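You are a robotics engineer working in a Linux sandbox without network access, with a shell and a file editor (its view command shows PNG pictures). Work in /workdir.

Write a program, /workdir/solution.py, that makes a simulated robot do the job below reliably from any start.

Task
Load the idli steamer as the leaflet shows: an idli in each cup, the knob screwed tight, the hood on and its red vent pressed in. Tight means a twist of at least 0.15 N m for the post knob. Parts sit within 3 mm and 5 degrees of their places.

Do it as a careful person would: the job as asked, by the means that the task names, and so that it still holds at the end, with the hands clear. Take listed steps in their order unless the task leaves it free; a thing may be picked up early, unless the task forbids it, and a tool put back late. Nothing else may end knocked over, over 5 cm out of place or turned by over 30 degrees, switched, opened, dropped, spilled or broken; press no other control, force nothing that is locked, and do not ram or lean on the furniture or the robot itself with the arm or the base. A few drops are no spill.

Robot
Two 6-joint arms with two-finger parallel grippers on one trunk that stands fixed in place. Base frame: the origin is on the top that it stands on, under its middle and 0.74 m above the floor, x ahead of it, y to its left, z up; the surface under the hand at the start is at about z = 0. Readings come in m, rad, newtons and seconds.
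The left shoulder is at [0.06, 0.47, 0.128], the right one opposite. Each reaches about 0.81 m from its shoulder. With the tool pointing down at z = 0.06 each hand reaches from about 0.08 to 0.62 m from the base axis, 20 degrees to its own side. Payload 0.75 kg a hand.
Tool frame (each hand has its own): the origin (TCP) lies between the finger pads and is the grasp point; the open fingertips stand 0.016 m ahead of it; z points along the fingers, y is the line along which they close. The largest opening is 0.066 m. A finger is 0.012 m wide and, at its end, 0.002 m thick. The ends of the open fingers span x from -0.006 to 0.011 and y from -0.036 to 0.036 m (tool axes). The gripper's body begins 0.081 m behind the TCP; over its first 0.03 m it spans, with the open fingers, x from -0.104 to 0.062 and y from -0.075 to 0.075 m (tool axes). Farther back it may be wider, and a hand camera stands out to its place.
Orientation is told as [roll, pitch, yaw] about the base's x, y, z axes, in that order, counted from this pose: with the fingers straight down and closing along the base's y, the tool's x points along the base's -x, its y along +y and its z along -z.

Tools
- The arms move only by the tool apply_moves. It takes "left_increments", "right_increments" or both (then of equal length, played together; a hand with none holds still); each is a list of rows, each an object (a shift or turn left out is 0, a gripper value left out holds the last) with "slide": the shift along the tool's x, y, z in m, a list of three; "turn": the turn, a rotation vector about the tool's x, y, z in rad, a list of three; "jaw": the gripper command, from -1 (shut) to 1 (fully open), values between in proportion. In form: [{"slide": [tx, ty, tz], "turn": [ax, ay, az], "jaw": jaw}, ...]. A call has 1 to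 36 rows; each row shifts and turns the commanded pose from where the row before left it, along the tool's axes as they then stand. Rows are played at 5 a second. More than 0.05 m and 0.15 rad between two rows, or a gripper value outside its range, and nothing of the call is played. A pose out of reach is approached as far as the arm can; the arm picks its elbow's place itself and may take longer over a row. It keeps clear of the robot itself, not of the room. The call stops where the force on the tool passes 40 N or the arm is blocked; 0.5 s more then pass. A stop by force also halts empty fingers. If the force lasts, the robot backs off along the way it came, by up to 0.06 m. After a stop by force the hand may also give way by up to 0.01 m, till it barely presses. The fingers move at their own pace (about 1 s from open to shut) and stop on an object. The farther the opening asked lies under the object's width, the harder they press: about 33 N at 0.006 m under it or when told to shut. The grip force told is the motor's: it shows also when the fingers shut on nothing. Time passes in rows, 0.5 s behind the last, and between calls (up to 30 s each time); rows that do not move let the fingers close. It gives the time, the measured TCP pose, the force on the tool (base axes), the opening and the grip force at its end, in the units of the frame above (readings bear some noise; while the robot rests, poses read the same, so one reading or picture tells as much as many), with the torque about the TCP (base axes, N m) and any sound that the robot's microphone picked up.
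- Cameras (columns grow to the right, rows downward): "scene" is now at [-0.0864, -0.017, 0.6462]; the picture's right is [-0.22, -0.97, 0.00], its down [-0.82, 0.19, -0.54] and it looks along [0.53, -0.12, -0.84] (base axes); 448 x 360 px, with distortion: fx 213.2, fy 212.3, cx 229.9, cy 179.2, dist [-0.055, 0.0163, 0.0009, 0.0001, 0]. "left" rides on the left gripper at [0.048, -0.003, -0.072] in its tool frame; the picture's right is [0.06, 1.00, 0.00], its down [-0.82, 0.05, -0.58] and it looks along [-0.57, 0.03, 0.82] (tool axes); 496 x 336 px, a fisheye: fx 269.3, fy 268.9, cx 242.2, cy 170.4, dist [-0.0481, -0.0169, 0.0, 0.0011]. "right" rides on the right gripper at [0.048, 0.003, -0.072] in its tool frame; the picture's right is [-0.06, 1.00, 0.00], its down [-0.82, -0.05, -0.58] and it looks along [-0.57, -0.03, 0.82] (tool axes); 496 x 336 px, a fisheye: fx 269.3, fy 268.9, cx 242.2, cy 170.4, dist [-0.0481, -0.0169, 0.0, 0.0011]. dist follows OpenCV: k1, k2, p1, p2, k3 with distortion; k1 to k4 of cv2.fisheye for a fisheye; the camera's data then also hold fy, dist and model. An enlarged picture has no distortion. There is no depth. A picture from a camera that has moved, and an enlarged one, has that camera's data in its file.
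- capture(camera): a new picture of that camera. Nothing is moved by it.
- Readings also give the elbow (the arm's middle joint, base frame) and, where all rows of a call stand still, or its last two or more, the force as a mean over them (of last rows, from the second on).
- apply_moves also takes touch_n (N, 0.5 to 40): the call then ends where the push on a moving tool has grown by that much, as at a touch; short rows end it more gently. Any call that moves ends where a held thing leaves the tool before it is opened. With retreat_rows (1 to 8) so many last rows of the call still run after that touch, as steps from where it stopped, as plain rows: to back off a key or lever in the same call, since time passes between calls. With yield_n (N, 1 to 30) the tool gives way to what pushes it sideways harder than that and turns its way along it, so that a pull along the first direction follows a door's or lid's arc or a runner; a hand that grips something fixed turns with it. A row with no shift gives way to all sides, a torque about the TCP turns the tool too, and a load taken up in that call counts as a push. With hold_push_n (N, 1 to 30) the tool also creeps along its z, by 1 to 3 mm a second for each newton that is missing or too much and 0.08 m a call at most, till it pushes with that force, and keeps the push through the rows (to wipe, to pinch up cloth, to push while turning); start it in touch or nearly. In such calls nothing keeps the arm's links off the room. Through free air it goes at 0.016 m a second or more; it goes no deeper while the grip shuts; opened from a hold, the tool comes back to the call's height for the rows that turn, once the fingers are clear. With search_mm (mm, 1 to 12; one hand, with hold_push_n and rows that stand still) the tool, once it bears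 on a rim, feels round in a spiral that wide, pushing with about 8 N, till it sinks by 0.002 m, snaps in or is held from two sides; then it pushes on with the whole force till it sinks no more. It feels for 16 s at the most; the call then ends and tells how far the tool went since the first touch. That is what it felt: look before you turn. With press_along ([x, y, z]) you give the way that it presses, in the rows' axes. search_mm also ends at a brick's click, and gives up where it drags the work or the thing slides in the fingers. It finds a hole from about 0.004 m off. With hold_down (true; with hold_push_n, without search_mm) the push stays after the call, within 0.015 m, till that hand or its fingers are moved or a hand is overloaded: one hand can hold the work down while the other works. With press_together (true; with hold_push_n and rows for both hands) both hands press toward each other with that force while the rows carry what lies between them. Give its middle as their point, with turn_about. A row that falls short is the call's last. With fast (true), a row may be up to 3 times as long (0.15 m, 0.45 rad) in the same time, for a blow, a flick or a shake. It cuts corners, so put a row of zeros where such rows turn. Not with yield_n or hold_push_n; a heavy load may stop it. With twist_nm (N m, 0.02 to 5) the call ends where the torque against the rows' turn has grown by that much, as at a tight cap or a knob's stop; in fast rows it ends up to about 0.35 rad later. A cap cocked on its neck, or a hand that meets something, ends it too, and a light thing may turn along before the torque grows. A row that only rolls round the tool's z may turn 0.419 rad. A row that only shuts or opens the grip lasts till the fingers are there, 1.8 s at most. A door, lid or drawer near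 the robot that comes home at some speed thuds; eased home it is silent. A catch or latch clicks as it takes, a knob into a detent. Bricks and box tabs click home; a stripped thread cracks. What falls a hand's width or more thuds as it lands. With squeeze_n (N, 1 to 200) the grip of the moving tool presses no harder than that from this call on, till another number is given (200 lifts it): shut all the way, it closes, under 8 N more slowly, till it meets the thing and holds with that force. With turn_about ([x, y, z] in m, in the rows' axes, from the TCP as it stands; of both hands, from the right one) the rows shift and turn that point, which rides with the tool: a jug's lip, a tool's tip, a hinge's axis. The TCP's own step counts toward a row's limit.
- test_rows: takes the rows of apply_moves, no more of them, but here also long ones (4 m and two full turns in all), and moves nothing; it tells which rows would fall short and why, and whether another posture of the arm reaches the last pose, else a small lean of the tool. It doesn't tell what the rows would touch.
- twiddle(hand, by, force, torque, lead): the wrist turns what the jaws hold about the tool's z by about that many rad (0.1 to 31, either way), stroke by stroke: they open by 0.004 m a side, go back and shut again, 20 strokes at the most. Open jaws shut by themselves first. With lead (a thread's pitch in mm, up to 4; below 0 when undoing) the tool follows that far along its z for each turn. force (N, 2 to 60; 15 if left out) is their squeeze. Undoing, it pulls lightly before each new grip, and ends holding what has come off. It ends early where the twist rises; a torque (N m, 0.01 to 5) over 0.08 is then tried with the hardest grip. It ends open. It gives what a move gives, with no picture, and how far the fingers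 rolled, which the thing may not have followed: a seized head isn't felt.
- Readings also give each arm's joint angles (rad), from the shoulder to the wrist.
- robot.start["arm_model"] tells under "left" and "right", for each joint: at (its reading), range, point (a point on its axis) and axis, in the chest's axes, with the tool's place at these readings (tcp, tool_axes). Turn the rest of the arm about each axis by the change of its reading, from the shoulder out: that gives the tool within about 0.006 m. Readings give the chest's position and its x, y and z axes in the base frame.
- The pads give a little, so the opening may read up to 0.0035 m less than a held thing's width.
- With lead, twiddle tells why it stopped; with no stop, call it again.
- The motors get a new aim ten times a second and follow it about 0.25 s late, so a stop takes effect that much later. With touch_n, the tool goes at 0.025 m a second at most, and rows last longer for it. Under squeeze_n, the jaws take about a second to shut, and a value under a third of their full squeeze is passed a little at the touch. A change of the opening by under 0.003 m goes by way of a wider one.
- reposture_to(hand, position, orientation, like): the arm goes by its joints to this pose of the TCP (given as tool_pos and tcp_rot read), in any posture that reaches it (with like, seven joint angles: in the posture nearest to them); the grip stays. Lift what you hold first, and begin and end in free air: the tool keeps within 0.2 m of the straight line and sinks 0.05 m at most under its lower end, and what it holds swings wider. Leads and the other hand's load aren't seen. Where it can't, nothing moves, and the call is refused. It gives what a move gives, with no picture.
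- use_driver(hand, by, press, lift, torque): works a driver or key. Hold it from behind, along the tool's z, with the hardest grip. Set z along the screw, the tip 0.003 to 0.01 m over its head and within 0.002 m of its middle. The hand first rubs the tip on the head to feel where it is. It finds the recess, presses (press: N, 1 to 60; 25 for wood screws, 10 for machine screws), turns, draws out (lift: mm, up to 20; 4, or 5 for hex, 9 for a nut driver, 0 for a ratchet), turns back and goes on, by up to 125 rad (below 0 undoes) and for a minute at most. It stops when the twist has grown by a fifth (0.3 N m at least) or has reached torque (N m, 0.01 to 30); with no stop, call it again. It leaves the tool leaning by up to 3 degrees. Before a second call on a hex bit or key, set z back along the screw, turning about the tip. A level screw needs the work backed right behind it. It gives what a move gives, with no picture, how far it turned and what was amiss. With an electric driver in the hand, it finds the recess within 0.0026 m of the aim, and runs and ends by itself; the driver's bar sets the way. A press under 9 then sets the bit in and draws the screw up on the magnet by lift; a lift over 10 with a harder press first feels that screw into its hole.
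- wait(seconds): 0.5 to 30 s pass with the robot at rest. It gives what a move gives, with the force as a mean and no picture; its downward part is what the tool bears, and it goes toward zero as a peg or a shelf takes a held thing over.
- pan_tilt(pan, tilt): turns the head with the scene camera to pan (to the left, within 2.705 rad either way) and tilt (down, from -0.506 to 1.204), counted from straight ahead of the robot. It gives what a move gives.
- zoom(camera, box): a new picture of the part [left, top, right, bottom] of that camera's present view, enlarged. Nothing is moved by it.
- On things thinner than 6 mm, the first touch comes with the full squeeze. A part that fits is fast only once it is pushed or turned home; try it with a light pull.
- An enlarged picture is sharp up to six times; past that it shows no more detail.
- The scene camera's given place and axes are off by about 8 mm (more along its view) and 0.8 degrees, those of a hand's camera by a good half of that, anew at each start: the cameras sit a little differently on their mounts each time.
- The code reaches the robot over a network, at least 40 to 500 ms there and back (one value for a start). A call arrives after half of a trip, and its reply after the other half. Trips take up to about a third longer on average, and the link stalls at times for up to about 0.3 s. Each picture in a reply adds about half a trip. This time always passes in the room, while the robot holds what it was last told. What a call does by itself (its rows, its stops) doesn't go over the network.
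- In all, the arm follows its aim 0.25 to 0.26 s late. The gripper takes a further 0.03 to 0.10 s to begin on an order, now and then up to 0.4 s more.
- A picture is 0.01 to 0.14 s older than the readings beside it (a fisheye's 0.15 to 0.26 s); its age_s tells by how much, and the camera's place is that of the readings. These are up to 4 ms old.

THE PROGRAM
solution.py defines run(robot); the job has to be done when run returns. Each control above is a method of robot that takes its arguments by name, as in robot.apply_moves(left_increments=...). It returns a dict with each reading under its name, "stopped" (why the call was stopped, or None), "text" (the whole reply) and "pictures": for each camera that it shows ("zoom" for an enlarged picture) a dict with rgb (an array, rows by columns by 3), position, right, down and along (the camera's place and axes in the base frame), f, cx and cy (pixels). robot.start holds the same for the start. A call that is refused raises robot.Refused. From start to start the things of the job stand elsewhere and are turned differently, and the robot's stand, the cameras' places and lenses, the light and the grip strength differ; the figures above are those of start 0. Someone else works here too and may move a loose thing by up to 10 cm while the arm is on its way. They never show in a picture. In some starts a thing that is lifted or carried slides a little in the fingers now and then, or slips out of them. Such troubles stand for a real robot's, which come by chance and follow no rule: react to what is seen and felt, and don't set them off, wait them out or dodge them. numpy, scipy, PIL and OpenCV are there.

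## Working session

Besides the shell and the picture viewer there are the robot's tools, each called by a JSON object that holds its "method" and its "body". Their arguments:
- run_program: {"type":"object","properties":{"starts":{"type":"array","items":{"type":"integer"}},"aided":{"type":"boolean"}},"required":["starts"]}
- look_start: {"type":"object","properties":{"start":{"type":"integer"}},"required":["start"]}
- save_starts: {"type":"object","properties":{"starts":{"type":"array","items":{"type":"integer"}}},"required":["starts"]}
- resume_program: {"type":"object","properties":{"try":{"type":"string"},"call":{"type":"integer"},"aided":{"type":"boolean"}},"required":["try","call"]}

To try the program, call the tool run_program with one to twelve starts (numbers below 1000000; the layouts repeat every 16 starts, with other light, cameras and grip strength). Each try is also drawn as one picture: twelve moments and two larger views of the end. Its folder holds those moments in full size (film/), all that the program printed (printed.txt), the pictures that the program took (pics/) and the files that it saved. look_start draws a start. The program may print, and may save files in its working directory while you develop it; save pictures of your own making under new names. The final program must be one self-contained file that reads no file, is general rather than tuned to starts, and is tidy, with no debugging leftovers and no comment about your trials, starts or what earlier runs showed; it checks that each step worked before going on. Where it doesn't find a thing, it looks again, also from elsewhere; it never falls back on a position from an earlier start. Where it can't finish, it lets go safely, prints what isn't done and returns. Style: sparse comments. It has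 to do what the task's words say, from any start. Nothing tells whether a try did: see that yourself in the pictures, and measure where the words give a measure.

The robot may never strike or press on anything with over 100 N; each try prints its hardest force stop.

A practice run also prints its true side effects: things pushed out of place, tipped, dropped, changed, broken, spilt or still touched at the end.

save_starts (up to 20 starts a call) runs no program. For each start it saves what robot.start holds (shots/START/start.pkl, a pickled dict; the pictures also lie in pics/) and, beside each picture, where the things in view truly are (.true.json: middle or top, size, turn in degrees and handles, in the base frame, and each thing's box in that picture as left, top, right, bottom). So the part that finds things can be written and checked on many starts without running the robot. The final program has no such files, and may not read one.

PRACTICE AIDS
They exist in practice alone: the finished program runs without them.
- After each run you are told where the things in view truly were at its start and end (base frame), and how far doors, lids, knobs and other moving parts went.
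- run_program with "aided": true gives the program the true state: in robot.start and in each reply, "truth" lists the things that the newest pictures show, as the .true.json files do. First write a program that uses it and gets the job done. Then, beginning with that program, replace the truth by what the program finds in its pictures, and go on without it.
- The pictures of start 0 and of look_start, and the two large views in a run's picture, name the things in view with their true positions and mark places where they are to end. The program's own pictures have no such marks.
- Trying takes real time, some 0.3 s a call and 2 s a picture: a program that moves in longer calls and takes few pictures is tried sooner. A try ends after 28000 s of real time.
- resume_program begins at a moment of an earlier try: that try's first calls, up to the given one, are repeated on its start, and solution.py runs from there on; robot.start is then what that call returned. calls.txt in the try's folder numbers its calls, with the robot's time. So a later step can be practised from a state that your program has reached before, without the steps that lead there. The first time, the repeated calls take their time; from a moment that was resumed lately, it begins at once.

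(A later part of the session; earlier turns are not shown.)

```bash
cd /workdir && cat src/p6_job.py
```

```text
# ------------------------------------------------- knowing where things are

class Thing:
    def __init__(self, kind, T):
        self.kind, self.T = kind, T
        self.fixed = kind is DISH       # part of the steamer by now
        self.missing, self.failed = False, []

    @property
    def place(self):
        return self.T[:3, 3]

    def hull(self, pad=0.):
        hull = self.kind.hull
        if self.kind is MOULD:
            hull = np.vstack([hull * [1.09, 1.09, 1], hull * [.85, .85, 0], circle(24) * .0144 + [0, 0, HUB * MM]])
        return put(self.T, hull + pad * unit(hull * [1, 1, 0]))

    def columns(self, pad=0.):
        if lean(self.T) > .3:
            X = self.hull()
            return [(*X.mean(0)[:2], norm(X - X.mean(0)).max() + pad, X[:, 2].max() + pad)]
        return [(*put(self.T, [x, y, top / 2])[:2], r + pad, self.T[2, 3] + top + pad) for x, y, r, top in self.kind.columns]


AREA = np.array([.27, -.13, 0]), np.array([.36, .51])
PARK = {'left': shift(.3, .42, .3) @ DOWN, 'right': shift(.3, -.47, .3) @ DOWN}
ARM_ERROR = np.r_[[.04] * 6, [.005] * 3, [.01] * 3, [.006] * 3, [.008] * 3]
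HEAD_ERROR = np.r_[.008, .008, .012, [.014] * 3]
ON_TABLE = (.02, .02, .002, .01, .01, .2)
ANYWHERE = (.03, .03, .03, .08, .08, .2)


class World:
    """The arms, the things on the table and the cameras' calibration."""

    def __init__(self, robot):
        self.robot = robot
        self.left, self.right = self.arms = Arm(robot, 'left'), Arm(robot, 'right')
        self.things, self.leaflets, self.sightings, self.marks = [], [], [], []
        self.head, self.head_error = None, np.zeros(6)
        self.clutter, self.bare = [], np.zeros((0, 3))
        self.pad = .022

    def all(self, kind, fixed=None):
        return [t for t in self.things if t.kind is kind and fixed in (None, t.fixed)]

    def one(self, kind):
        return next(iter(self.all(kind)), None)

    def space(self, *without, extra=()):
        skip = [*without, *(arm.load for arm in self.arms)]
        return Space([c for t in [*self.things, *extra] if t not in skip and not t.missing for c in t.columns(self.pad)] + self.clutter,
                     [(x - self.pad, y0 - self.pad, y1 + self.pad) for x, y0, y1 in self.leaflets])

    def move_steamer(self, part, T):
        """Shifts and turns all that is put together so that the part comes to T."""
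        middle = put(part.T, part.kind.middle)
        moved = shift(*put(T, part.kind.middle)) @ turn('z', heading(T @ inv(part.T))) @ shift(*-middle)
        for thing in self.things:
            if thing.fixed:
                thing.T = moved @ thing.T

    def go(self, arm, goal, speed=.16):
        load = None
        if arm.load:
            load = put(arm.grip, np.vstack([circle(24) * r + [x, y, 0] for x, y, r, _ in arm.load.kind.columns]))
        legs = self.space().route(arm, goal, arm.width, load)
        if legs and not arm.follow(np.vstack([arm.paced(leg, speed) for leg in legs])):
            raise Trouble('the %s arm was stopped: %s' % (arm.side, arm.reply['stopped']))

    def park(self, arm):
        if norm(arm.tool()[:3, 3] - PARK[arm.side][:3, 3]) > .06:
            if not self.things and arm.tool()[2, 3] < .29:
                arm.follow(arm.paced(arm.q - np.outer([0, .17], [0, 1, 0, 0, 0, 0]), .15))
            self.go(arm, PARK[arm.side])

    def overview(self):
        """The whole work area from the head, pieced together from enlarged pictures."""
        if self.head is None:
            self.robot.pan_tilt(pan=-.08, tilt=1.02)
            picture = self.robot.capture(camera='scene')['pictures']['scene']
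            self.head = Cam(picture, stated_pose(picture))
        corners = np.array([AREA[0] + [*(AREA[1] * s), 0] for s in itertools.product((-1, 1), (-1, 1))] + [[.58, 0, .19]])
        uv = np.clip(self.head.project(corners), 3, self.head.size - 3)
        edge = np.ptp(uv, axis=0) / (3, 2)
        zoom = 3.4
        whole = dict(f=self.head.f[0] * zoom, rgb=np.zeros((*((np.ptp(uv, axis=0)[::-1] + 24) * zoom).astype(int), 3), np.uint8))
        whole['cx'], whole['cy'] = (self.head.centre - uv.min(0) + 12) * zoom
        for cell in itertools.product(range(3), range(2)):
            low = uv.min(0) + edge * cell
            tile = self.robot.zoom(camera='scene', box=[int(v) for v in np.r_[low - 2, low + edge + 2]])['pictures']['zoom']
            k = whole['f'] / tile['f']
            warp = np.array([[k, 0, whole['cx'] - k * tile['cx']], [0, k, whole['cy'] - k * tile['cy']]])
            cv2.warpAffine(tile['rgb'], warp, whole['rgb'].shape[1::-1], whole['rgb'], cv2.INTER_LINEAR, cv2.BORDER_TRANSPARENT)
        return Cam(whole, self.head.pose @ step(self.head_error))

    def find_leaflets(self, cam):
        """The leaflets stand behind the things, each on a long edge between table and paper."""
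        x, y = np.arange(self.one(DISH).place[0] + .1, .75, .002), np.arange(-.66, .66, .004)
        rgb, seen = cam.read(cam.project(np.stack(np.broadcast_arrays(x[:, None], y, 0.), -1)))
        table = np.median(np.log(cam.read(cam.project(grid([.2, 0, 0], .15, .01)))[0] + 4), 0)
        colour = np.log(rgb + 4) - table
        pale = colour[..., 2] - colour[..., 0]
        paper = cv2.blur(ramp(pale, .1, .2) * ramp(colour[..., 1], -.1, .05) * seen, (5, 1))
        wood = cv2.blur(ramp(np.abs(pale), .16, .08) * seen, (5, 1))
        edge = np.roll(paper, -2, 0) * np.roll(wood, 4, 0)
        edge[:4] = edge[-8:] = 0
        self.leaflets = []
        for _ in range(2):
            row = cv2.blur(edge, (1, 3)).sum(1).argmax()
            on = cv2.blur(paper[row + 1:row + 6].max(0)[None], (9, 1))[0] > .5
            runs = [r for r in np.split(np.arange(len(y)), np.flatnonzero(np.diff(on)) + 1) if on[r[0]]]
            run = max(runs, key=lambda r: edge[row, r].sum(), default=[])
            if edge[row, run].sum() > 10:
                self.leaflets.append((x[row], y[run[0]], y[run[-1]] if y[run[-1]] < .3 else .8))
                edge[:, max(run[0] - 5, 0):run[-1] + 5] = 0

    def vacant(self, places, radius, *without):
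        """Whether something that wide can stand at each of the places."""
        free = np.ones(len(places), bool)
        for x, y, r, _ in self.space(*without).columns:
            free &= norm(places[:, :2] - [x, y]) > r - self.pad + radius
        for x, y0, y1 in self.leaflets:
            free &= (places[:, 0] < x - radius) | (places[:, 1] < y0 - .12) | (places[:, 1] > y1 + radius)
        return free

    def detect(self, cam, kind, middle, half, count):
        """Poses of up to count things of that kind that stand free on the table."""
        loose = self.all(kind, fixed=False) + [t for t in self.things if t.kind in (CAKE, KNOB, VENT) and not t.fixed]
        found, others = [], [(t.kind.shape, t.T) for t in self.things if t.kind in (DISH, MOULD) and t not in loose]
        radius = .7 * kind.columns[0, 2]
        for score, place in seek(cam, kind, middle, half, 2 * count + 2, lambda places: self.vacant(places, radius, *loose)):
            T = mould_pose(cam, place) if kind is MOULD else shift(*place)
            prior = ANYWHERE if self.pad > .01 and kind in (DISH, MOULD) else (.01, .01, .004, .02, .02, .2)
            fit = Fit([cam], kind.shape, T, [6, 4, 2] if kind in (DISH, MOULD) else [3, 2], prior, others)
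            worth = (score + fit.share) / 2
            if kind is HOOD:
                worth = (worth + Fit([cam], GLASS, fit.T, [6, 3, 2], (.004, .004, .004, .01, .01, 1), others).share) / 2
            if score > .3 and worth > .42:
                found.append((worth, fit))
        return [fit for _, fit in sorted(found, key=lambda f: -f[0])[:count]]

    def survey(self):
        """Looks over the table from the head and brings the loose things up to date."""
        for arm in self.arms:
            self.park(arm)
        cam, self.clutter = self.overview(), []
        for kind, total in ((DISH, 1), (MOULD, 3), (HOOD, 1), (KNOB, 1), (VENT, 1), (CAKE, 9)):
            if kind is HOOD and not self.leaflets and self.one(DISH):
                self.find_leaflets(cam)
            if kind is KNOB:
                self.mask(cam, [t for t in self.things if t.fixed or t.kind is HOOD and not t.missing])
            wanted = total - len(self.all(kind, fixed=True))
            fits = self.detect(cam, kind, *AREA, wanted) if wanted else []
            for thing, fit in self.match(kind, fits, total):
                if kind in (DISH, MOULD) and self.pad > .01:
                    self.note('head', np.zeros(6), thing, cam, fit)
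        self.map_table(cam)

    def map_table(self, cam):
        """Finds how much bare table lies round each place, and the small things that are no parts."""
        pitch = .003
        places = grid(*AREA, pitch)
        places = places.reshape(-1, len(np.unique(places[:, 0])), 3)
        light = np.log(cam.read(cam.project(places))[0] + 4)
        hue, shade = np.diff(light), light.mean(-1)
        odd = norm(cv2.blur(hue - np.median(hue[norm(places - [.2, 0, 0]) < .2], 0), (3, 3))) > .1
        odd |= np.abs(shade - cv2.GaussianBlur(shade, (0, 0), 2)) > .13
        odd = cv2.morphologyEx(odd.astype(np.uint8), cv2.MORPH_OPEN, np.ones((2, 2)))
        room = cv2.distanceTransform(1 - odd, cv2.DIST_L2, 5) * pitch
        self.bare = np.dstack([places[..., :2], room])[::7, ::7].reshape(-1, 3)
        count, blobs = cv2.connectedComponents(odd)
        for X in (places[blobs == i] for i in range(1, count)):
            middle, radius = X.mean(0), norm(X - X.mean(0)).max()
            if len(X) > 40 and radius < .04 and self.vacant(middle[None], 0)[0]:
                self.clutter.append((*middle[:2], radius, .022))

    def mask(self, cam, things):
        for thing in things:
            cam.cover(thing.hull())
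            if thing.kind is DISH:
                cam.cover(put(thing.T, np.vstack([circle(8) * .006, circle(8) * .004 + [0, 0, STUD_TOP * MM]])), 0)

    def match(self, kind, fits, total):
        """Hands the poses found to the nearest known things, the rest to missing or new ones."""
        free, pairs = [t for t in self.all(kind, fixed=False) if all(t is not arm.load for arm in self.arms)], []
        for fit in sorted(fits, key=lambda f: min([norm(t.place - f.T[:3, 3]) for t in free if not t.missing], default=9)):
            thing = min(free, key=lambda t: min(norm(t.place - fit.T[:3, 3]), .025 if t.missing else 9), default=None)
            if (thing is None or not thing.missing and norm(thing.place - fit.T[:3, 3]) > .025) and len(self.all(kind)) < total:
                thing = Thing(kind, fit.T)
                self.things.append(thing)
            elif thing is None:
                continue
            else:
                free.remove(thing)
            thing.T, thing.missing = shift(*fit.T[:2, 3], 0) @ turn('z', heading(fit.T)), False
            pairs.append((thing, fit))
        return pairs

    def note(self, who, q, thing, cam, fit):
        """Keeps a sighting of the dish or a mould on the table for the calibration."""
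        if thing not in self.marks:
            self.marks.append(thing)
        spread = 2 * inv(fit.information + np.eye(6)) + np.diag(np.square([4e-4] * 3 + [.002] * 3))
        self.sightings.append((who, q, self.marks.index(thing), inv(fit.T) @ cam.pose, np.linalg.cholesky(inv(spread)).T))

    def solve(self):
        """Finds the errors of both arms and of the head that best explain the sightings."""
        who, q, mark, seen, root = map(np.array, zip(*self.sightings))
        start = np.array([[*t.place[:2], heading(t.T)] for t in self.marks]).ravel()

        def residuals(x):
            eyes, marks = np.tile(self.head.pose @ step(x[36:42]), (len(who), 1, 1)), x[42:].reshape(-1, 3)
            poses = (shift(marks[:, 0], marks[:, 1]) @ turn('z', marks[:, 2]))[mark]
            for arm, error in zip(self.arms, (x[:18], x[18:36])):
                own, fingers = who == arm.side, (who == arm.side) & (mark < 0)
                eyes[own] = arm.tool(q[own], error) @ arm.lens(error)
                poses[fingers] = arm.tool(q[fingers], error)
            r = (root @ gap(seen @ inv(eyes) @ poses)[..., None]).ravel()
            return np.r_[r / (1 + (r / 2.5) ** 2) ** .25, x[:42] / np.r_[ARM_ERROR, ARM_ERROR, HEAD_ERROR], (x[42:] - start) / .1]

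        result = least_squares(residuals, np.r_[self.left.error, self.right.error, self.head_error, start], x_scale=.01, max_nfev=15)
        self.left.error, self.right.error, self.head_error = np.split(result.x[:42], [18, 36])
        for thing, (x, y, yaw) in zip(self.marks, result.x[42:].reshape(-1, 3)):
            thing.T = shift(x, y) @ turn('z', yaw)
        return result.fun[:6 * len(who)].reshape(-1, 6)

    def view(self, arm, thing, yaw, tilt):
        """Brings the hand's camera as near to the thing as is safe, from a side counted from the arm's own."""
        toward = thing.place - arm.foot[:3, 3]
        reach = np.arange(.2, .42, .02)
        poses = (shift(*thing.place + [0, 0, .025]) @ hand(np.arctan2(toward[1], toward[0]) + rad(yaw), rad(tilt))
                 @ shift(-.048 + .276 * reach, 0, .072 - .961 * reach))
        good = np.flatnonzero(self.space().cost(arm, np.stack([poses, poses], 1), OPEN) < 2)
        if len(good):
            self.go(arm, poses[good[0]])
        return len(good) > 0

    def find_fingers(self, arm, cams):
        """Where the fingers are in the hand's pictures tells how its camera sits."""
        shape, lens = fingers_shape(arm.width), arm.lens()
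        for cam in cams:
            cam.pose, cam.blind = lens, Cam(self.robot.start['pictures'][arm.side], lens).blind
        X, _, out, _ = shape.outline(lens[:3, 3])
        moves = np.array(list(itertools.product(np.arange(-14, 15, 1.), repeat=3)))[::3, None] * MM
        dark = cv2.GaussianBlur(np.mean([tint(cam.rgb, 'dark') for cam in cams], 0) ** 2, (0, 0), 1.5)
        inner, outer = (dark[tuple(np.clip(cams[0].project(X[::3] + out[::3] * side + moves), 0, cams[0].size - 1).astype(int).T[::-1])]
                        for side in (-.0012, .0012))
        fit = Fit(cams, shape, shift(*moves[(inner - outer).sum(0).argmax(), 0]), [6, 4, 3, 2, 2], [.004] * 3 + [.006] * 3)
        if fit.share > .4:
            spread = 8 * inv(fit.information + np.eye(6)) + np.diag(np.square([1e-4] * 3 + [.004] * 3))
            self.sightings.append((arm.side, np.zeros(6), -1, inv(fit.T) @ lens, np.linalg.cholesky(inv(spread)).T))
        return fit

    def study(self, arm, cam, first):
        """Fits the dish and the moulds in one picture of a hand and updates the calibration."""
        for thing in sorted(self.marks, key=lambda t: t is not first):
            cam.pose = arm.tool() @ arm.lens()
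            if cam.read(cam.project(thing.hull()))[1].mean() < .45 or norm(thing.place - cam.pose[:3, 3]) > .45:
                continue
            guess = thing.T
            if sum(s[0] == arm.side for s in self.sightings) < 6:
                found = seek(cam, thing.kind, thing.place, .06 if thing is first else .03)
                guess = shift(*found[0][1] - thing.place) @ guess if found else guess
            others = [(t.kind.shape, t.T) for t in self.marks if t is not thing]
            fit = Fit([cam], thing.kind.shape, guess, [9, 7, 5, 4, 3, 2, 2], ANYWHERE, others)
            if fit.share > .6 and fit.count > 40:
                self.note(arm.side, arm.q, thing, cam, fit)
                if thing is first:
                    self.solve()

    def find_post(self, cams):
        """How the three-sided post is turned."""
        dish = self.one(DISH)
        centred = shift(*dish.place)
        for cam in cams:
            cam.pose = inv(Fit([cam], DISH.shape, centred, [7, 5, 4, 3, 2, 2], (.01, .01, .01, .02, .02, .001)).T) @ cam.pose
        fits = [Fit(cams, POST, turn('z', yaw), [3, 2, 2], [1e-4] * 3 + [.001, .001, .3]) for yaw in rad(np.arange(0, 120, 10))]
        best = max(fits, key=lambda fit: fit.share)
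        dish.T = centred @ turn('z', wrap(heading(best.T), 2 * np.pi / 3))

    def tour(self, arm, views):
        shots = []
        for thing, yaw, tilt in views:
            if self.view(arm, thing, yaw, tilt):
                cam = arm.picture()
                shots.append((thing, arm.q, cam))
                self.study(arm, cam, thing)
        self.find_fingers(arm, [copy.copy(cam) for _, _, cam in shots])
        self.solve()
        self.park(arm)
        return shots

    def calibrate(self):
        """Both hands look at the dish and the moulds from several sides."""
        self.things, self.sightings, self.marks, self.pad = [], [], [], .022
        self.survey()
        if len(self.marks) < 4:
            raise Trouble('the dish and the three moulds were not all found')
        dish = self.one(DISH)
        near, middle, far = sorted(self.all(MOULD), key=lambda t: norm(t.place - SHOULDER['right']))
        self.tour(self.left, ((far, 0, 20), (middle, 45, 0), (middle, -35, 35), (near, 30, 35), (near, -40, 5)))
        shots = self.tour(self.right, ((dish, 0, 0), (dish, -60, 10), (dish, -25, 40), (dish, 40, 30), (near, 35, 10),
                                       (middle, 0, 35), (near, -30, 35), (dish, 110, -15)))
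        known, self.pad = [t.T for t in self.marks], 0.
        self.survey()
        if any(norm(t.place - T[:3, 3]) > .012 for t, T in zip(self.marks, known)):
            raise Trouble('something was moved while the cameras were checked')
        for thing, T in zip(self.marks, known):
            thing.T = T
        for _, q, cam in shots:
            cam.pose = self.right.tool(q) @ self.right.lens()
        self.find_post([cam for thing, _, cam in shots if thing is dish])
```

```bash
cd /workdir && cat src/p7_work.py src/p8_steps.py
```

```text
# ------------------------------------------------------- taking and putting

YAWS = rad(np.arange(0, 360, 7.5))
THIRDS = rad([0, 120, 240])
SQUEEZE = {CAKE: 10, MOULD: 200, KNOB: 200, VENT: 200, HOOD: 200}
HOVER = {CAKE: .05, MOULD: .085, KNOB: .05, VENT: .05, HOOD: .06}
SPIRAL = np.vstack([np.zeros(3), .002 * circle(6), .004 * circle(10)])


def up(height, T):
    return shift(0, 0, height) @ T


def back(T, way):
    return T @ shift(0, 0, -way)


def opening(kind, spare):
    return min(kind.width + spare, OPEN)


def grasps(kind, tilts):
    """Tool poses in the part's own frame, by tilt and yaw."""
    return back(shift(*kind.middle) @ hand(YAWS, rad(tilts)[:, None]), kind.depth)


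def passes(G, way, rise):
    """The poses that a hand goes through at G: drawn back along the fingers, there, and lifted."""
    return np.stack([back(G, way), back(G, way / 2), G, up(rise / 2, G), up(rise, G)], -3)


class Hands(World):

    def screens(self, thing):
        """What may hide the thing from a hand's camera."""
        return [(t.kind.shape, t.T) for t in self.things if t is not thing and not t.missing and norm(t.place - thing.place) < .2]

    def sight(self, arm, thing, doubt, cam=None):
        """The pose of a thing as the hand's camera sees it, sought within doubt of its known place; or None."""
        kind, fits = thing.kind, []
        cam = cam or arm.picture(None if kind is DISH else thing.hull(doubt))
        tip = .03 if kind is CAKE and not thing.fixed else .005
        prior = (.008, .008, .002 if thing.fixed or kind is CAKE else .0012, tip, tip, .1 if kind is MOULD else .001)
        places = [thing.place] + [place for _, place in (seek(cam, kind, thing.place, doubt) if doubt > .01 else [])]
        for place in places[::-1]:
            guess = shift(*place - thing.place) @ thing.T
            if kind is MOULD and norm(place - thing.place) > .015:
                guess = guess @ turn('z', wrap(heading(mould_pose(cam, place)) - heading(guess), 2 * np.pi / 3))
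            fits.append(Fit([cam], POST if kind is DISH else kind.shape, guess, narrowing(cam, place + kind.middle, min(doubt, .006)),
                            prior, self.screens(thing), shift(*kind.middle)))
            if fits[-1].share > .85:
                break
        fit = max(fits, key=lambda f: f.share)
        return fit.T if fit.good else None

    def look(self, arm, thing, doubt=.025, cam=None):
        """Brings a thing's pose up to date; the whole steamer goes with any part that is on it."""
        T = self.sight(arm, thing, doubt, cam)
        if T is not None and thing.fixed:
            self.move_steamer(thing, T)
        elif T is not None:
            thing.T = T
        return T is not None

    def pick_cost(self, arm, thing, tilts, extra=()):
        kind = thing.kind
        cost = self.space(thing, extra=extra).cost(arm, passes(thing.T @ grasps(kind, tilts), HOVER[kind], .03), opening(kind, .013))
        for yaw in thing.failed:
            cost += 3 * ramp(np.abs(wrap(YAWS + heading(thing.T) - yaw, np.pi)), .9, 0)
        return cost

    def put_cost(self, arm, thing, target, tilts, rise):
        """By tilt and grasp yaw, for the best of the turns that the part may be given at target."""
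        kind = thing.kind
        cost = self.space(thing).cost(arm, passes(target @ grasps(kind, tilts), .03, rise), opening(kind, .008))
        if kind is MOULD and target[2, 3] > .01:
            return np.tile(cost.reshape(len(tilts), 3, -1).min(1), 3)
        return cost.min(1, keepdims=True)

    def choose(self, arm, thing, tilts, later):
        """The best grasp, given what each would cost later on."""
        cost = self.pick_cost(arm, thing, tilts) + later
        if not np.isfinite(cost).any():
            raise Trouble('no room to grasp the ' + thing.kind.name)
        return grasps(thing.kind, tilts)[np.unravel_index(cost.argmin(), cost.shape)]

    def take(self, arm, thing, tilts, later):
        kind = thing.kind
        for _ in range(3):
            grasp, before = self.choose(arm, thing, tilts, later), thing.place
            self.go(arm, back(thing.T @ grasp, HOVER[kind]))
            if not self.look(arm, thing):
                thing.missing = True
                raise Trouble('the %s is not where it was' % kind.name)
            if norm(thing.place - before) < .01:
                break
        goal = thing.T @ grasp
        thing.failed.append(heading(goal @ DOWN))
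        arm.jaws(opening(kind, .013))
        arm.slide(back(goal, .012))
        arm.slide(goal, speed=.04, free=False)
        if not arm.settle(goal, [0, 0, kind.depth], (.001, .001, .025)) and norm((arm.tool() - goal)[:3, 3]) > .003:
            arm.slide(back(goal, .04), free=False)
            raise Trouble('the fingers did not get round the ' + kind.name)
        arm.jaws(0, squeeze_n=SQUEEZE[kind])
        arm.load, arm.grip = thing, inv(arm.tool()) @ thing.T
        arm.grip[1, 3] -= put(arm.grip, kind.middle)[1]
        self.check_grip(arm)
        arm.slide(up(.025, arm.tool()))
        self.look_at_load(arm)
        thing.failed, thing.fixed = [], False

    def check_grip(self, arm):
        thing = arm.load
        thing.T = arm.tool() @ arm.grip
        if abs(arm.width + .001 - thing.kind.width) > .005:
            arm.load, thing.missing, thing.fixed = None, True, False
            raise Trouble('the %s is not in the fingers' % thing.kind.name)

    def look_at_load(self, arm):
        """Measures how the load lies in the fingers."""
        self.check_grip(arm)
        thing, kind = arm.load, arm.load.kind
        cam = arm.picture(thing.hull(.012))
        pivot = inv(arm.grip) @ shift(0, 0, kind.depth)
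        prior = (.002 if kind is KNOB else .004, .0007, .004, .015, .04 if kind in (CAKE, KNOB) else .1, .015)
        fits = [Fit([cam], kind.shape, thing.T, narrowing(cam, thing.place, doubt), prior, pivot=pivot) for doubt in (.002, .006)]
        fit = max(fits, key=lambda f: f.share)
        if fit.share > .45:
            thing.T, arm.grip = fit.T, inv(arm.tool()) @ fit.T
        return fit.share > .45

    def bring(self, arm, target, rise, turns=YAWS):
        """Carries the load to rise above target; returns the best of the turns about target's axis."""
        poses = target @ turn('z', turns)
        cost = self.space().cost(arm, passes(poses @ inv(arm.grip), .03, rise), opening(arm.load.kind, .008))
        if not np.isfinite(cost).any():
            raise Trouble('no room to put the %s down' % arm.load.kind.name)
        self.go(arm, up(rise, poses[cost.argmin()] @ inv(arm.grip)))
        self.look_at_load(arm)
        return turn('z', turns[cost.argmin()])

    def aim(self, arm, T, slack):
        """Moves the load to T, closely."""
        arm.slide(T @ inv(arm.grip), speed=.05)
        arm.settle(T @ inv(arm.grip), arm.grip[:3, 3], slack)
        self.check_grip(arm)

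    def lower(self, arm, T, speed=.04):
        """Moves the load toward T, in touch with something; returns how far it stays above."""
        arm.slide(T @ inv(arm.grip), speed=speed, free=False)
        self.check_grip(arm)
        return arm.load.place[2] - T[2, 3]

    def release(self, arm, way=.03):
        thing, arm.load = arm.load, None
        arm.jaws(opening(thing.kind, .008))
        arm.slide(back(arm.tool(), way))

    def set_down(self, arm, spot):
        thing = arm.load
        spot = spot @ self.bring(arm, spot, .03)
        self.lower(arm, up(-.002, spot))
        self.release(arm)
        thing.T = shift(*thing.place[:2]) @ turn('z', heading(thing.T))

    def spots(self, thing, near):
        """Free places on the table, the nearest to near first."""
        radius = thing.kind.columns[0, 2] + .028
        places = self.bare[self.bare[:, 2] > radius] * [1, 1, 0]
        places = places[self.vacant(places, radius, thing) & (places[:, 0] > .1)]
        return shift(*places[np.argsort(norm(places - near))].T)

    def relay(self, thing, tilts, extra=()):
        """Moves a thing to where the right hand can grasp it with one of the tilts."""
        anyhow = np.arange(-30, 61, 10)
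        self.survey()
        for arm in sorted(self.arms, key=lambda arm: norm(thing.place - arm.foot[:3, 3]) + .1 * (arm is self.left)):
            pick = self.pick_cost(arm, thing, anyhow)
            for spot in self.spots(thing, [.25, -.08, 0])[:120 * (pick.min() < 12):3]:
                stand_in = Thing(thing.kind, spot)
                if self.pick_cost(self.right, stand_in, tilts, extra).min() < 1.5:
                    later = self.put_cost(arm, thing, spot, anyhow, .03)
                    if later.min() < 1.5 and (pick + later).min() < 14:
                        self.park(self.left if arm is self.right else self.right)
                        self.take(arm, thing, anyhow, later)
                        self.set_down(arm, spot)
                        self.park(self.left)
                        return
        raise Trouble('the %s cannot be brought within reach' % thing.kind.name)


# ------------------------------------------------------------------ the job

PITCH = .00125
ROLL_LIMIT = 2.7


class Job(Hands):

    def __init__(self, robot):
        super().__init__(robot)
        self.tiers = []

    def find(self, kind):
        """The loose things of a kind."""
        if not any(not t.missing for t in self.all(kind, fixed=False)):
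            self.survey()
        found = [t for t in self.all(kind, fixed=False) if not t.missing]
        if not found:
            raise Trouble('no %s was found' % kind.name)
        return found

    def inspect(self):
        """Measures where the steamer stands."""
        arm, dish = self.right, self.one(DISH)
        for yaw, tilt in ((-25, 25), (20, 35)):
            if self.view(arm, dish, yaw, tilt):
                cam = arm.picture()
                if self.look(arm, (self.tiers or [dish])[-1], .025, cam):
                    self.look(arm, dish, .003, cam)
                    return
        raise Trouble('the steamer is not where it was')

    def thread(self, arm, seat, top, depth, slack):
        """Lowers the load by depth into or over what it meets at the height top above seat."""
        for offset in SPIRAL:
            there = shift(*offset) @ seat
            self.aim(arm, up(top + .0025, there), slack)
            if self.lower(arm, up(top - depth, there), speed=.02) < depth / 2:
                return there
            self.lower(arm, up(top + .006, there))
            self.look_at_load(arm)
        raise Trouble('the %s does not go on' % arm.load.kind.name)

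    def stack_mould(self):
        arm, dish, tilts = self.right, self.one(DISH), np.arange(35, 56, 5)
        height = (COLLAR + HUB * len(self.tiers)) * MM
        top = STUD_TOP * MM - height
        later = self.put_cost(arm, self.find(MOULD)[0], up(height, dish.T), tilts, top + .015)
        mould = min(self.find(MOULD), key=lambda t: norm(t.place - SHOULDER['right']))
        if norm(mould.place - SHOULDER['right']) > .735 or not (self.pick_cost(arm, mould, tilts) + later).min() < later.min() + 3:
            self.relay(mould, tilts)
        self.inspect()
        self.take(arm, mould, tilts, later)
        seat = up(height, dish.T)
        seat = seat @ self.bring(arm, seat, top + .015, THIRDS)
        seat = self.thread(arm, seat, top, .012, (.0006, .001, .012))
        if self.lower(arm, up(-.002, seat)) > .005 and self.lower(arm, up(-.012, seat)) > .015:
            self.lower(arm, up(top + .01, seat))
            raise Trouble('the mould does not go down the post')
        self.release(arm, .06)
        mould.T, mould.fixed = seat, True
        self.tiers.append(mould)
        self.look(arm, mould, .007)

    def cups(self):
        return [self.tiers[-1].T @ shift(*(cup + [0, 0, CUP_FLOOR]) * MM) for cup in CUPS]

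    def full_stack(self):
        """Stand-ins for the steamer when it is loaded."""
        top = up((COLLAR + 2 * HUB) * MM, self.one(DISH).T)
        return [Thing(MOULD, top)] + [Thing(CAKE, top @ shift(*(cup + [0, 0, CUP_FLOOR]) * MM)) for cup in CUPS]

    def fill_cup(self):
        arm, mould, tilts = self.right, self.tiers[-1], np.arange(-25, 26, 5)
        loose = self.find(CAKE)
        empty = [i for i, cup in enumerate(self.cups()) if all(norm(t.place - cup[:3, 3]) > .02 for t in self.all(CAKE, fixed=True))]
        index, later = max(((i, self.put_cost(arm, loose[0], self.cups()[i], tilts, .035)) for i in empty), key=lambda o: o[1].min())
        # Those that the growing stack will hem in go first.
        costs = [(self.pick_cost(arm, t, tilts) + later).min() - min(self.pick_cost(arm, t, tilts[::2], self.full_stack()).min(), 8)
                 for t in loose]
        idli = loose[np.argmin(costs)]
        if not np.isfinite(min(costs)):
            self.relay(idli, tilts[[later.argmin()]])
        self.take(arm, idli, tilts, later)
        outward = unit(self.cups()[index][:3, 3] - mould.place) * [1, 1, 0]
        turned = self.bring(arm, shift(*.006 * outward) @ self.cups()[index], .035)
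        self.look(arm, mould, .007)
        seat = self.cups()[index] @ turned
        arm.slide(up(.008, shift(*.004 * outward) @ seat) @ inv(arm.grip))
        self.aim(arm, up(.002, shift(*.0005 * outward) @ seat), (.0008, .001, .04))
        self.release(arm, .04)
        idli.T, idli.fixed = seat, True
        cam = arm.picture()
        self.look(arm, mould, .004, cam)
        self.sight(arm, idli, .004, cam)

    def make_room(self):
        """The knob and the vent are moved now if the loaded steamer would be in the way of taking them."""
        for kind, tilts in ((KNOB, np.zeros(1)), (VENT, np.arange(0, 31, 10))):
            thing = self.find(kind)[0]
            extra = self.full_stack() + ([Thing(HOOD, up(LEDGE * MM, self.one(DISH).T))] if kind is VENT else [])
            if self.pick_cost(self.right, thing, tilts, extra).min() > 4:
                self.relay(thing, tilts, extra)

    def set_knob(self):
        arm, knob, tilts = self.right, self.find(KNOB)[0], np.zeros(1)
        dish = self.one(DISH)
        later = self.put_cost(arm, knob, up(STUD_TOP * MM, dish.T), tilts, .035)
        if not (self.pick_cost(arm, knob, tilts) + later).min() < 12:
            self.relay(knob, tilts)
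        self.take(arm, knob, tilts, later)
        turned = self.bring(arm, up(STUD_TOP * MM, dish.T), .035)
        self.look(arm, self.tiers[-1], .007)
        seat = up(STUD_TOP * MM, dish.T) @ turned
        self.aim(arm, up(.003, seat), (.0005, .001, .012))
        self.lower(arm, up(-.004, seat), speed=.015)

    def stroke(self, arm):
        """Turns the knob as far as the wrist goes, bearing down so that the dish stays; False where the twist rose."""
        while arm.q[5] < ROLL_LIMIT - .1:
            arm.press(13)
            if not arm.roll(min(ROLL_LIMIT - arm.q[5], 2.8), .15, twist_nm=.13):
                return False
        arm.press(0)
        return True

    def regrip(self, arm, knob):
        arm.load = None
        arm.jaws(.054)
        arm.roll(-ROLL_LIMIT - arm.q[5], .4)
        cam = arm.picture(knob.hull(.012))
        T = self.sight(arm, knob, .005, cam)
        if T is None:
            raise Trouble('the knob is not to be seen on the post')
        knob.T = T
        goal = shift(*put(T, KNOB.middle)) @ turn('z', heading(arm.tool() @ DOWN)) @ DOWN @ shift(-.001, 0, -KNOB.depth)
        arm.settle(goal, [0, 0, KNOB.depth], (.001, .0015, .025))
        arm.jaws(0)
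        arm.load, arm.grip = knob, inv(arm.tool()) @ knob.T
        self.check_grip(arm)

    def screw_knob(self):
        arm, knob = self.right, self.one(KNOB)
        for _ in range(14):
            if not self.stroke(arm):
                break
            self.check_grip(arm)
            knob.fixed = True
            self.regrip(arm, knob)
        self.tighten(arm)
        arm.press(0)
        self.release(arm, .04)
        self.sight(arm, knob, .005)

    def tighten(self, arm):
        arm.press(18)
        arm.roll(.3, .02, twist_nm=.3)

    def put_hood(self):
        arm, hood, dish, tilts = self.right, self.find(HOOD)[0], self.one(DISH), np.arange(40, 61, 5)
        rise = .165
        later = self.put_cost(arm, hood, up(LEDGE * MM, dish.T), tilts, rise)
        self.inspect()
        self.take(arm, hood, tilts, later)
        seat = up(LEDGE * MM, dish.T)
        seat = seat @ self.bring(arm, seat, rise)
        self.aim(arm, up(.03, seat), (.001, .002, .01))
        self.look_at_load(arm)
        self.aim(arm, up(.012, seat), (.0006, .001, .01))
        self.lower(arm, up(-.001, seat), speed=.02)
        self.release(arm, .06)
        hood.T, hood.fixed = seat, True
        self.look(arm, hood, .007)

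    def press_vent(self):
        arm, vent, hood, tilts = self.right, self.find(VENT)[0], self.one(HOOD), np.arange(0, 31, 10)
        later = self.put_cost(arm, vent, up(.176, hood.T), tilts, .03)
        if not (self.pick_cost(arm, vent, tilts) + later).min() < 12:
            self.relay(vent, tilts)
        self.take(arm, vent, tilts, later)
        turned = self.bring(arm, up(.176, hood.T), .03)
        self.look(arm, hood, .007)
        seat = self.thread(arm, up(.1663, hood.T) @ turned, .0097, .008, (.0005, .001, .015))
        arm.press(15)
        arm.press(0)
        self.release(arm, .04)
        vent.T, vent.fixed = seat, True
        self.sight(arm, vent, .005)

    def recover(self):
        for arm in self.arms:
            if arm.load:
                self.check_grip(arm)
                self.set_down(arm, self.spots(arm.load, [.25, -.08, 0])[0])
            arm.jaws(OPEN)
        if self.marks:
            self.survey()

    def attempt(self, action):
        for left in range(4, -1, -1):
            try:
                return action()
            except Trouble as trouble:
                print('%s; %s' % (trouble, 'trying again' if left else 'giving up'))
                self.recover()
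                if not left:
                    raise

    def steps(self):
        tier = [self.stack_mould] + [self.fill_cup] * 3
        return [self.calibrate, self.make_room] + tier * 3 + [self.set_knob, self.screw_knob, self.put_hood, self.press_vent]


def run(robot):
    job = Job(robot)
    for action in job.steps():
        job.attempt(action)
    job.park(job.right)
```

```bash
cd /workdir && cat src/dbg.py; cat dev/dry.py; cat dev/lg; cat dev/moves.py; cat dev/sub.py; cat view.py
```

```text
# ==== dev instrumentation (not in the final file)
import time, traceback, functools, os
LOG=open('dbg.txt','w'); ST=dict(t=0,depth=0,n=0,truth=[],job=None,t0=time.time())
np.set_printoptions(linewidth=220,suppress=True,precision=1)
def log(*a): print('%6.1f'%ST['t'],' '*ST['depth'],*a,file=LOG,flush=True)
def show(cam,fits=(),g=.75):
    im=(255*(np.clip(cam.rgb[...,::-1],0,255)/255.)**g).astype(np.uint8)
    for f in fits:
        for c,X,n,goal,w,rim in f.marks:
            if c is not cam: continue
            uv=cam.project(put(f.T,X))
            for u,r,k in zip(uv,((uv-goal)*n).sum(1),w):
                cv2.circle(im,tuple(int(x) for x in u*8),9,(255,0,255) if k==0 else (255,255,0) if abs(r)<1.5 else (0,0,255),-1,cv2.LINE_AA,3)
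    return im
import pickle
REC=dict(calls=[],fits=[],truth=[])
_read=Arm.read
def read(self,reply):
    _read(self,reply)
    if hasattr(self,'command'): REC['calls'].append(dict(call=ST.get('call'),t=ST['t'],side=self.side,q=self.q.copy(),command=self.command.copy(),bias=self.bias.copy(),F=reply[self.side+'_ft_force'],M=reply[self.side+'_moment'],width=self.width,load=self.load and self.load.kind.name,who=[f.name for f in traceback.extract_stack() if f.name!='g'][-7:-1]))
Arm.read=read
_picture=Arm.picture
def picture(self,points=None):
    cam=_picture(self,points); cam.meta=dict(call=ST.get('call'),last=ST.get('last'),side=self.side,tool=self.tool(),width=self.width,pose=cam.pose); return cam
Arm.picture=picture
_fit=Fit.__init__
def fit_init(self,cams,shape,T,*a,**k):
    _fit(self,cams,shape,T,*a,**k)
    import sys
    who=sys._getframe(1).f_code.co_name
    if who=='<listcomp>': who=sys._getframe(2).f_code.co_name
    if who in ('detect','study','find_post','find_fingers') or ST.get('quiet'): return
    ST['n']+=1; name='f%03d_%s'%(ST['n'],who.strip('<>'))
    os.makedirs('fits',exist_ok=True); cv2.imwrite('fits/%s.jpg'%name,show(cams[0],[self]))
    d=gap(inv(T)@self.T)
    REC['fits'].append(dict(name=name,meta=getattr(cams[0],'meta',None),kind=([x.name for x in (DISH,MOULD,CAKE,KNOB,VENT,HOOD) if x.shape is shape]+['post'])[0],guess=T,T=self.T,share=self.share))
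    log(name,shape.colour,'share %.2f n %d'%(self.share,self.count),'at',self.T[:3,3]*1000,'moved',(self.T-T)[:3,3]*1000,'lean %.1f turned %.1f'%(np.degrees(lean(self.T)),np.degrees(d[5])))
Fit.__init__=fit_init
def name_of(a):
    return a.kind.name+str((a.place*1000).round()) if isinstance(a,Thing) else a.side if isinstance(a,Arm) else str((a[:3,3]*1000).round(1)) if getattr(a,'shape',0)==(4,4) else ''
def traced(cls,name,after=None):
    f=getattr(cls,name)
    @functools.wraps(f)
    def g(self,*a,**k):
        if after is None: log('>',name,*[name_of(x) for x in a])
        ST['depth']+=1
        try: r=f(self,*a,**k)
        except Trouble as e:
            if not getattr(e,'seen',0): log('!! TROUBLE',e); e.seen=1
            raise
        finally: ST['depth']-=1
        if after: log(name,after(self,r,*a,**k))
        return r
    setattr(cls,name,g)
def force(arm): return 'F %s w %.1f'%(np.array(arm.reply[arm.side+'_ft_force']),arm.width*1000)
def off(arm,T): return 'off %s %s'%((arm.tool()@arm.grip-T)[:3,3]*1000,np.degrees(gap(arm.tool()@arm.grip@inv(T))[3:]))
def pose(T): return 'at %s yaw %.0f tilt %.0f'%(T[:3,3]*1000,np.degrees(np.arctan2(-T[0,1],T[1,1])),np.degrees(np.arctan2(-T[2,0],-T[2,2])))
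for n in [n for c in (Job,Hands) for n in vars(c) if n in 'stack_mould fill_cup make_room set_knob screw_knob put_hood press_vent recover take relay set_down inspect thread bring release'.split()]+['calibrate','survey']: traced(Job,n)
traced(Job,'aim',lambda s,r,arm,T,*a,**k: off(arm,T)+' '+force(arm))
traced(Job,'lower',lambda s,r,arm,T,*a,**k: 'to %.1f '%(T[2,3]*1000)+off(arm,T)+' '+force(arm))
traced(Job,'go',lambda s,r,arm,T,*a,**k: arm.side+' '+pose(T)+' off %s'%((arm.tool()-T)[:3,3]*1000))
traced(Job,'look_at_load',lambda s,r,arm,*a,**k: '%s middle in tool %s rot %s '%(r,put(arm.grip,arm.load.kind.middle)*1000,np.degrees(np.arctan2(arm.grip[:2,2],-arm.grip[2,2])))+force(arm))
def tr(*names): return str([(t['centre'],t['yaw'])+((t['tilt'],) if t['tilt'] else ()) for n in names for t in ST['truth'] if t['name']==n])
def wrist(a): return 'q6 %.2f Mz %.2f '%(a.q[5],a.reply[a.side+'_moment'][2])+force(a)+' tcp %s '%(a.tool()[:3,3]*1000)+tr('steamer dish','post knob')
traced(Arm,'press',lambda s,r,*a,**k: '%s '%a+wrist(s))
traced(Arm,'roll',lambda s,r,*a,**k: wrist(s))
KINDS={k.name:k for k in (DISH,MOULD,CAKE,KNOB,VENT,HOOD)}
class Saver(pickle.Pickler):
    def persistent_id(s,o): return o.name if isinstance(o,Kind) else 'robot' if isinstance(o,Spy) else 'class '+o.__name__ if isinstance(o,type) and o in (Job,Arm,Thing,Cam) else None
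def snapshot(job):
    n=ST.get('call',0); os.makedirs('snap',exist_ok=True); log('snapshot',n)
    Saver(open('snap/%d.pkl'%n,'wb')).dump((job,job.robot.start,ST['t']))
def restore(robot,run,call):
    class Loader(pickle.Unpickler):
        def persistent_load(s,p): return robot if p=='robot' else globals()[p[6:]] if p.startswith('class ') else KINDS[p]
    job,robot.start,ST['t']=Loader(open('/workdir/runs/%s/snap/%d.pkl'%(run,call),'rb')).load(); ST['call']=call
    return job
_attempt=Job.attempt
def attempt(self,action):
    snapshot(self); return _attempt(self,action)
Job.attempt=attempt
class Spy:
    def __init__(s,r): s.r=r; s.start=r.start; s.Refused=r.Refused
    def __getattr__(s,name):
        f=getattr(s.r,name)
        def g(**k):
            r=f(**k); ST['t']=r.get('time_s',ST['t'])
            if r.get('truth'): ST['truth']=r['truth']
            extra=[l for l in r['text'].split('\n') if not l.startswith(('left_','right_','time_s','chest','head pan'))] if name not in('capture','zoom','pan_tilt') else []
            extra=[l for l in extra if not l.startswith('Played')]
            ST['call']=ST.get('call',0)+1; ST['last']=name
            extra=[l for l in extra if l.strip() and not l.startswith(('stopped: no','truth')) and 'joints allow' not in l]
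            if extra or r.get('stopped'): log('  ##',name,r.get('stopped'),'|'.join(extra)[:300])
            if r.get('truth'): REC['truth'].append((ST['call'],r['truth']))
            return r
        return g
_run=run
def run(robot):
    try: DEV(Spy(robot))
    except Exception: log(traceback.format_exc()); print('EXC',traceback.format_exc()[-300:])
    try: log('TRUTH',tr('steamer dish','idli mould','idli','post knob','steamer hood','steam vent'))
    except Exception: pass
    pickle.dump(REC,open('rec.pkl','wb'))
    log('end; real %.0f s'%(time.time()-ST['t0']))
DEV=_run
"""Dry run of the plan on saved layouts: perception stubbed by the truth."""
import sys,os,pickle,json,glob,types,time
sys.path[:0]=['/workdir','/workdir/dev']; os.makedirs('/workdir/tmp/dry'+sys.argv[1],exist_ok=True); os.chdir('/workdir/tmp/dry'+sys.argv[1])
exec(''.join(open(f).read() for f in sorted(glob.glob('/workdir/src/p[1-9]*.py'))+['/workdir/src/dbg.py']))
import fake
S=types.SimpleNamespace(**globals())
NAMES={'steamer dish':DISH,'idli mould':MOULD,'idli':CAKE,'post knob':KNOB,'steam vent':VENT,'steamer hood':HOOD}
LX=[.565,.545,.545,.515,.59,.59,.535,.555,.565,.525,.585,.515,.52,.59,.555,.52]
LY=[-.2,-.14,-.06,-.04,-.07,-.11,-.06,-.07,-.1,-.05,-.11,-.05,-.04,-.1,-.07,-.06]
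def dry(s):
    f=fake.Fake(s,S); job=Job(f); f.calls=0; worst=[9,None]
    def calibrate():
        for c in ('scene','left','right'):
            for t in json.load(open(f'/workdir/shots/{s}/pics/000_{c}.true.json'))['things']:
                k=NAMES[t['name']]; T=shift(*t['centre'][:2],max(t['foot_top_z'][0],0))@turn('z',rad(t['yaw']+90))@shift(.0049 if k is MOULD else 0)
                if not any(norm(T[:3,3]-U.place)<.005 for U in job.things): job.things.append(Thing(k,T))
        job.leaflets=[(LX[s],LY[s]-.4,LY[s]),(LX[s],.27,.8)]; job.pad=0; job.marks=[1]
        P=grid([.25,-.03,0],(.2,.27),.021); job.bare=np.c_[P[:,:2],P[:,0]*0+.2]
        for a in job.arms: f.T[a.side]=PARK[a.side].copy()
        for a in job.arms: a.read(f.reply()); a.resync()
    job.calibrate=calibrate
    def survey():
        for a in job.arms: job.park(a)
        for t in job.things: t.missing=False
    job.survey=survey
    job.sight=lambda arm,thing,*a,**k: thing.T
    job.look_at_load=lambda arm: job.check_grip(arm) or True
    for name in ('locate_hood','check_cups','verify'): setattr(job,name,lambda *a,**k: True)
    move=f.apply_moves
    def apply_moves(**k):
        f.calls+=1; r=move(**k); ST['t']=f.t
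        for a in job.arms:
            if f.w[a.side]<.001:
                near=min(job.things,key=lambda t:norm(put(t.T,t.kind.middle)-put(f.T[a.side],[0,0,t.kind.depth]))); f.w[a.side]=near.kind.width-.001
        return f.reply()
    f.apply_moves=apply_moves
    def twiddle(**k): f.w['right']=.036; return dict(f.reply(),stopped='twist')
    f.twiddle=twiddle; t0=time.time(); out='ok'
    try:
        for action in job.steps(): action()
        job.park(job.right)
    except Trouble as e: out='%s: %s'%(action.__name__,e)
    print(s,out,'robot %.0f s, %d calls, cpu %.0f s'%(f.t,f.calls,time.time()-t0),flush=True)
SLIDING*=0
for s in map(int,sys.argv[2:]): log('=====',s); dry(s)
#!/bin/bash
# lg run start pattern [lines]
awk -v p="$3" '$0~p{f=1} f' /workdir/runs/$1_start$2/dbg.txt | grep -v -E "f[0-9]*_look_at_load|> (release|bring|thread|inspect)|None [a-z]* joints allow[^|]*$" | cut -c1-${5:-170} | head -${4:-40}
"""moves.py run... : things that moved while not in a hand (from the truth)."""
import pickle,sys,numpy as np
from scipy.optimize import linear_sum_assignment as lsa
for run in sys.argv[1:]:
    R=pickle.load(open('/workdir/runs/%s/rec.pkl'%run,'rb')); calls={c['call']:c for c in R['calls']}; known={}; prev=None; out=[]
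    for c,tr in R['truth']:
        cc=calls.get(c); load=cc and cc['load']
        for name in {t['name'] for t in tr}:
            now=np.array([t['centre']+[t['tilt']/1000] for t in tr if t['name']==name]); old=known.get(name)
            if old is None: known[name]=now; continue
            D=np.linalg.norm(old[:,None]-now,axis=-1); i,j=lsa(D)
            new=[k for k in range(len(now)) if k not in j]
            total={'idli':9,'idli mould':3}.get(name,1)
            order=np.argsort(-D[i,j])
            for n,k in enumerate(order):
                a,b=i[k],j[k]; held=n==0 and any(x and x['load'] and x['load'] in name.split()[-1:] for x in (cc,prev))
                if D[a,b]>.05 and len(old)<total and not held: new.append(b); continue
                if D[a,b]>.0035 and not held and not (now[b][2]>.025 and name!='steamer dish' and D[a,b]<.008):
                    out.append('%s t%.0f %s %s->%s %s'%(c,cc['t'] if cc else -1,name,(old[a]*1000).round().astype(int),(now[b]*1000).round().astype(int),cc and '/'.join(cc['who'][-5:-1])))
                old[a]=now[b]
            known[name]=np.vstack([old,now[new]])
        prev=cc or prev
    print(run,len(out)); print('\n'.join('  '+o for o in out[:22]))
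def sub(p,*pairs):
    p='/workdir/src/'+p; s=open(p).read()
    for a,b in pairs:
        assert s.count(a)==1,(p,a,s.count(a))
        s=s.replace(a,b)
    open(p,'w').write(s)
def redef(p,head,text):
    """Replaces the def that starts with head (up to the next def/class of the same or less depth)."""
    import re
    p='/workdir/src/'+p; s=open(p).read(); assert s.count(head)==1,(head,s.count(head))
    i=s.index(head); ind=len(head)-len(head.lstrip(' ')); m=re.search(r'\n\n+(?= {0,%d}\S)'%ind,re.sub(r'(?s)""".*?"""',lambda m:'x'*len(m.group(0)),s[i:]))
    j=i+m.start() if m else len(s.rstrip('\n'))
    open(p,'w').write(s[:i]+text.strip('\n')+s[j:])
import sys,cv2,numpy as np
def mont(paths,out,cols=2,size=None,gain=1.0):
    ims=[cv2.imread(p) if isinstance(p,str) else p for p in paths]
    W=size or max(i.shape[1] for i in ims)
    ims=[cv2.resize(i,(W,int(i.shape[0]*W/i.shape[1])),interpolation=cv2.INTER_CUBIC if W>i.shape[1] else cv2.INTER_AREA) for i in ims]
    H=max(i.shape[0] for i in ims)
    rows=(len(ims)+cols-1)//cols
    M=np.zeros((rows*H,cols*W,3),np.uint8)
    for k,i in enumerate(ims):
        if gain!=1: i=(255*(i/255.)**(1/gain)).astype(np.uint8)
        i=i.copy()
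        if isinstance(paths[k],str): cv2.putText(i,paths[k].split('/')[-1][:-4],(3,14),0,.5,(0,255,255),1)
        M[k//cols*H:k//cols*H+i.shape[0],k%cols*W:k%cols*W+W]=i
    cv2.imwrite(out,M)
if __name__=='__main__':
    mont(sys.argv[4:],'tmp/v.png',int(sys.argv[1]),int(sys.argv[2]),float(sys.argv[3]))
def scatter(x,y,c=None,title='',W=300,H=260,line=False):
    im=np.full((H,W,3),255,np.uint8); x,y=np.asarray(x,float),np.asarray(y,float)
    lo,hi=np.array([x.min(),y.min()]),np.array([x.max(),y.max()]); pad=(hi-lo)*.06+1e-9; lo,hi=lo-pad,hi+pad
    f=lambda a,b:(int((a-lo[0])/(hi[0]-lo[0])*W),int(H-(b-lo[1])/(hi[1]-lo[1])*H))
    cv2.line(im,f(lo[0],0),f(hi[0],0),(180,180,180)); cv2.line(im,f(0,lo[1]),f(0,hi[1]),(180,180,180))
    c=np.zeros(len(x)) if c is None else (np.asarray(c,float)-np.min(c))/(np.ptp(c)+1e-9)
    for a,b,k in zip(x,y,c): cv2.circle(im,f(a,b),2,(int(255*(1-k)),0,int(255*k)),-1)
    cv2.putText(im,'%s y %.3g..%.3g'%(title,y.min(),y.max()),(3,12),0,.45,(0,0,0)); cv2.putText(im,'x %.3g..%.3g'%(x.min(),x.max()),(3,H-4),0,.45,(0,0,0)); cv2.rectangle(im,(0,0),(W-1,H-1),(0,0,0))
    return im
```

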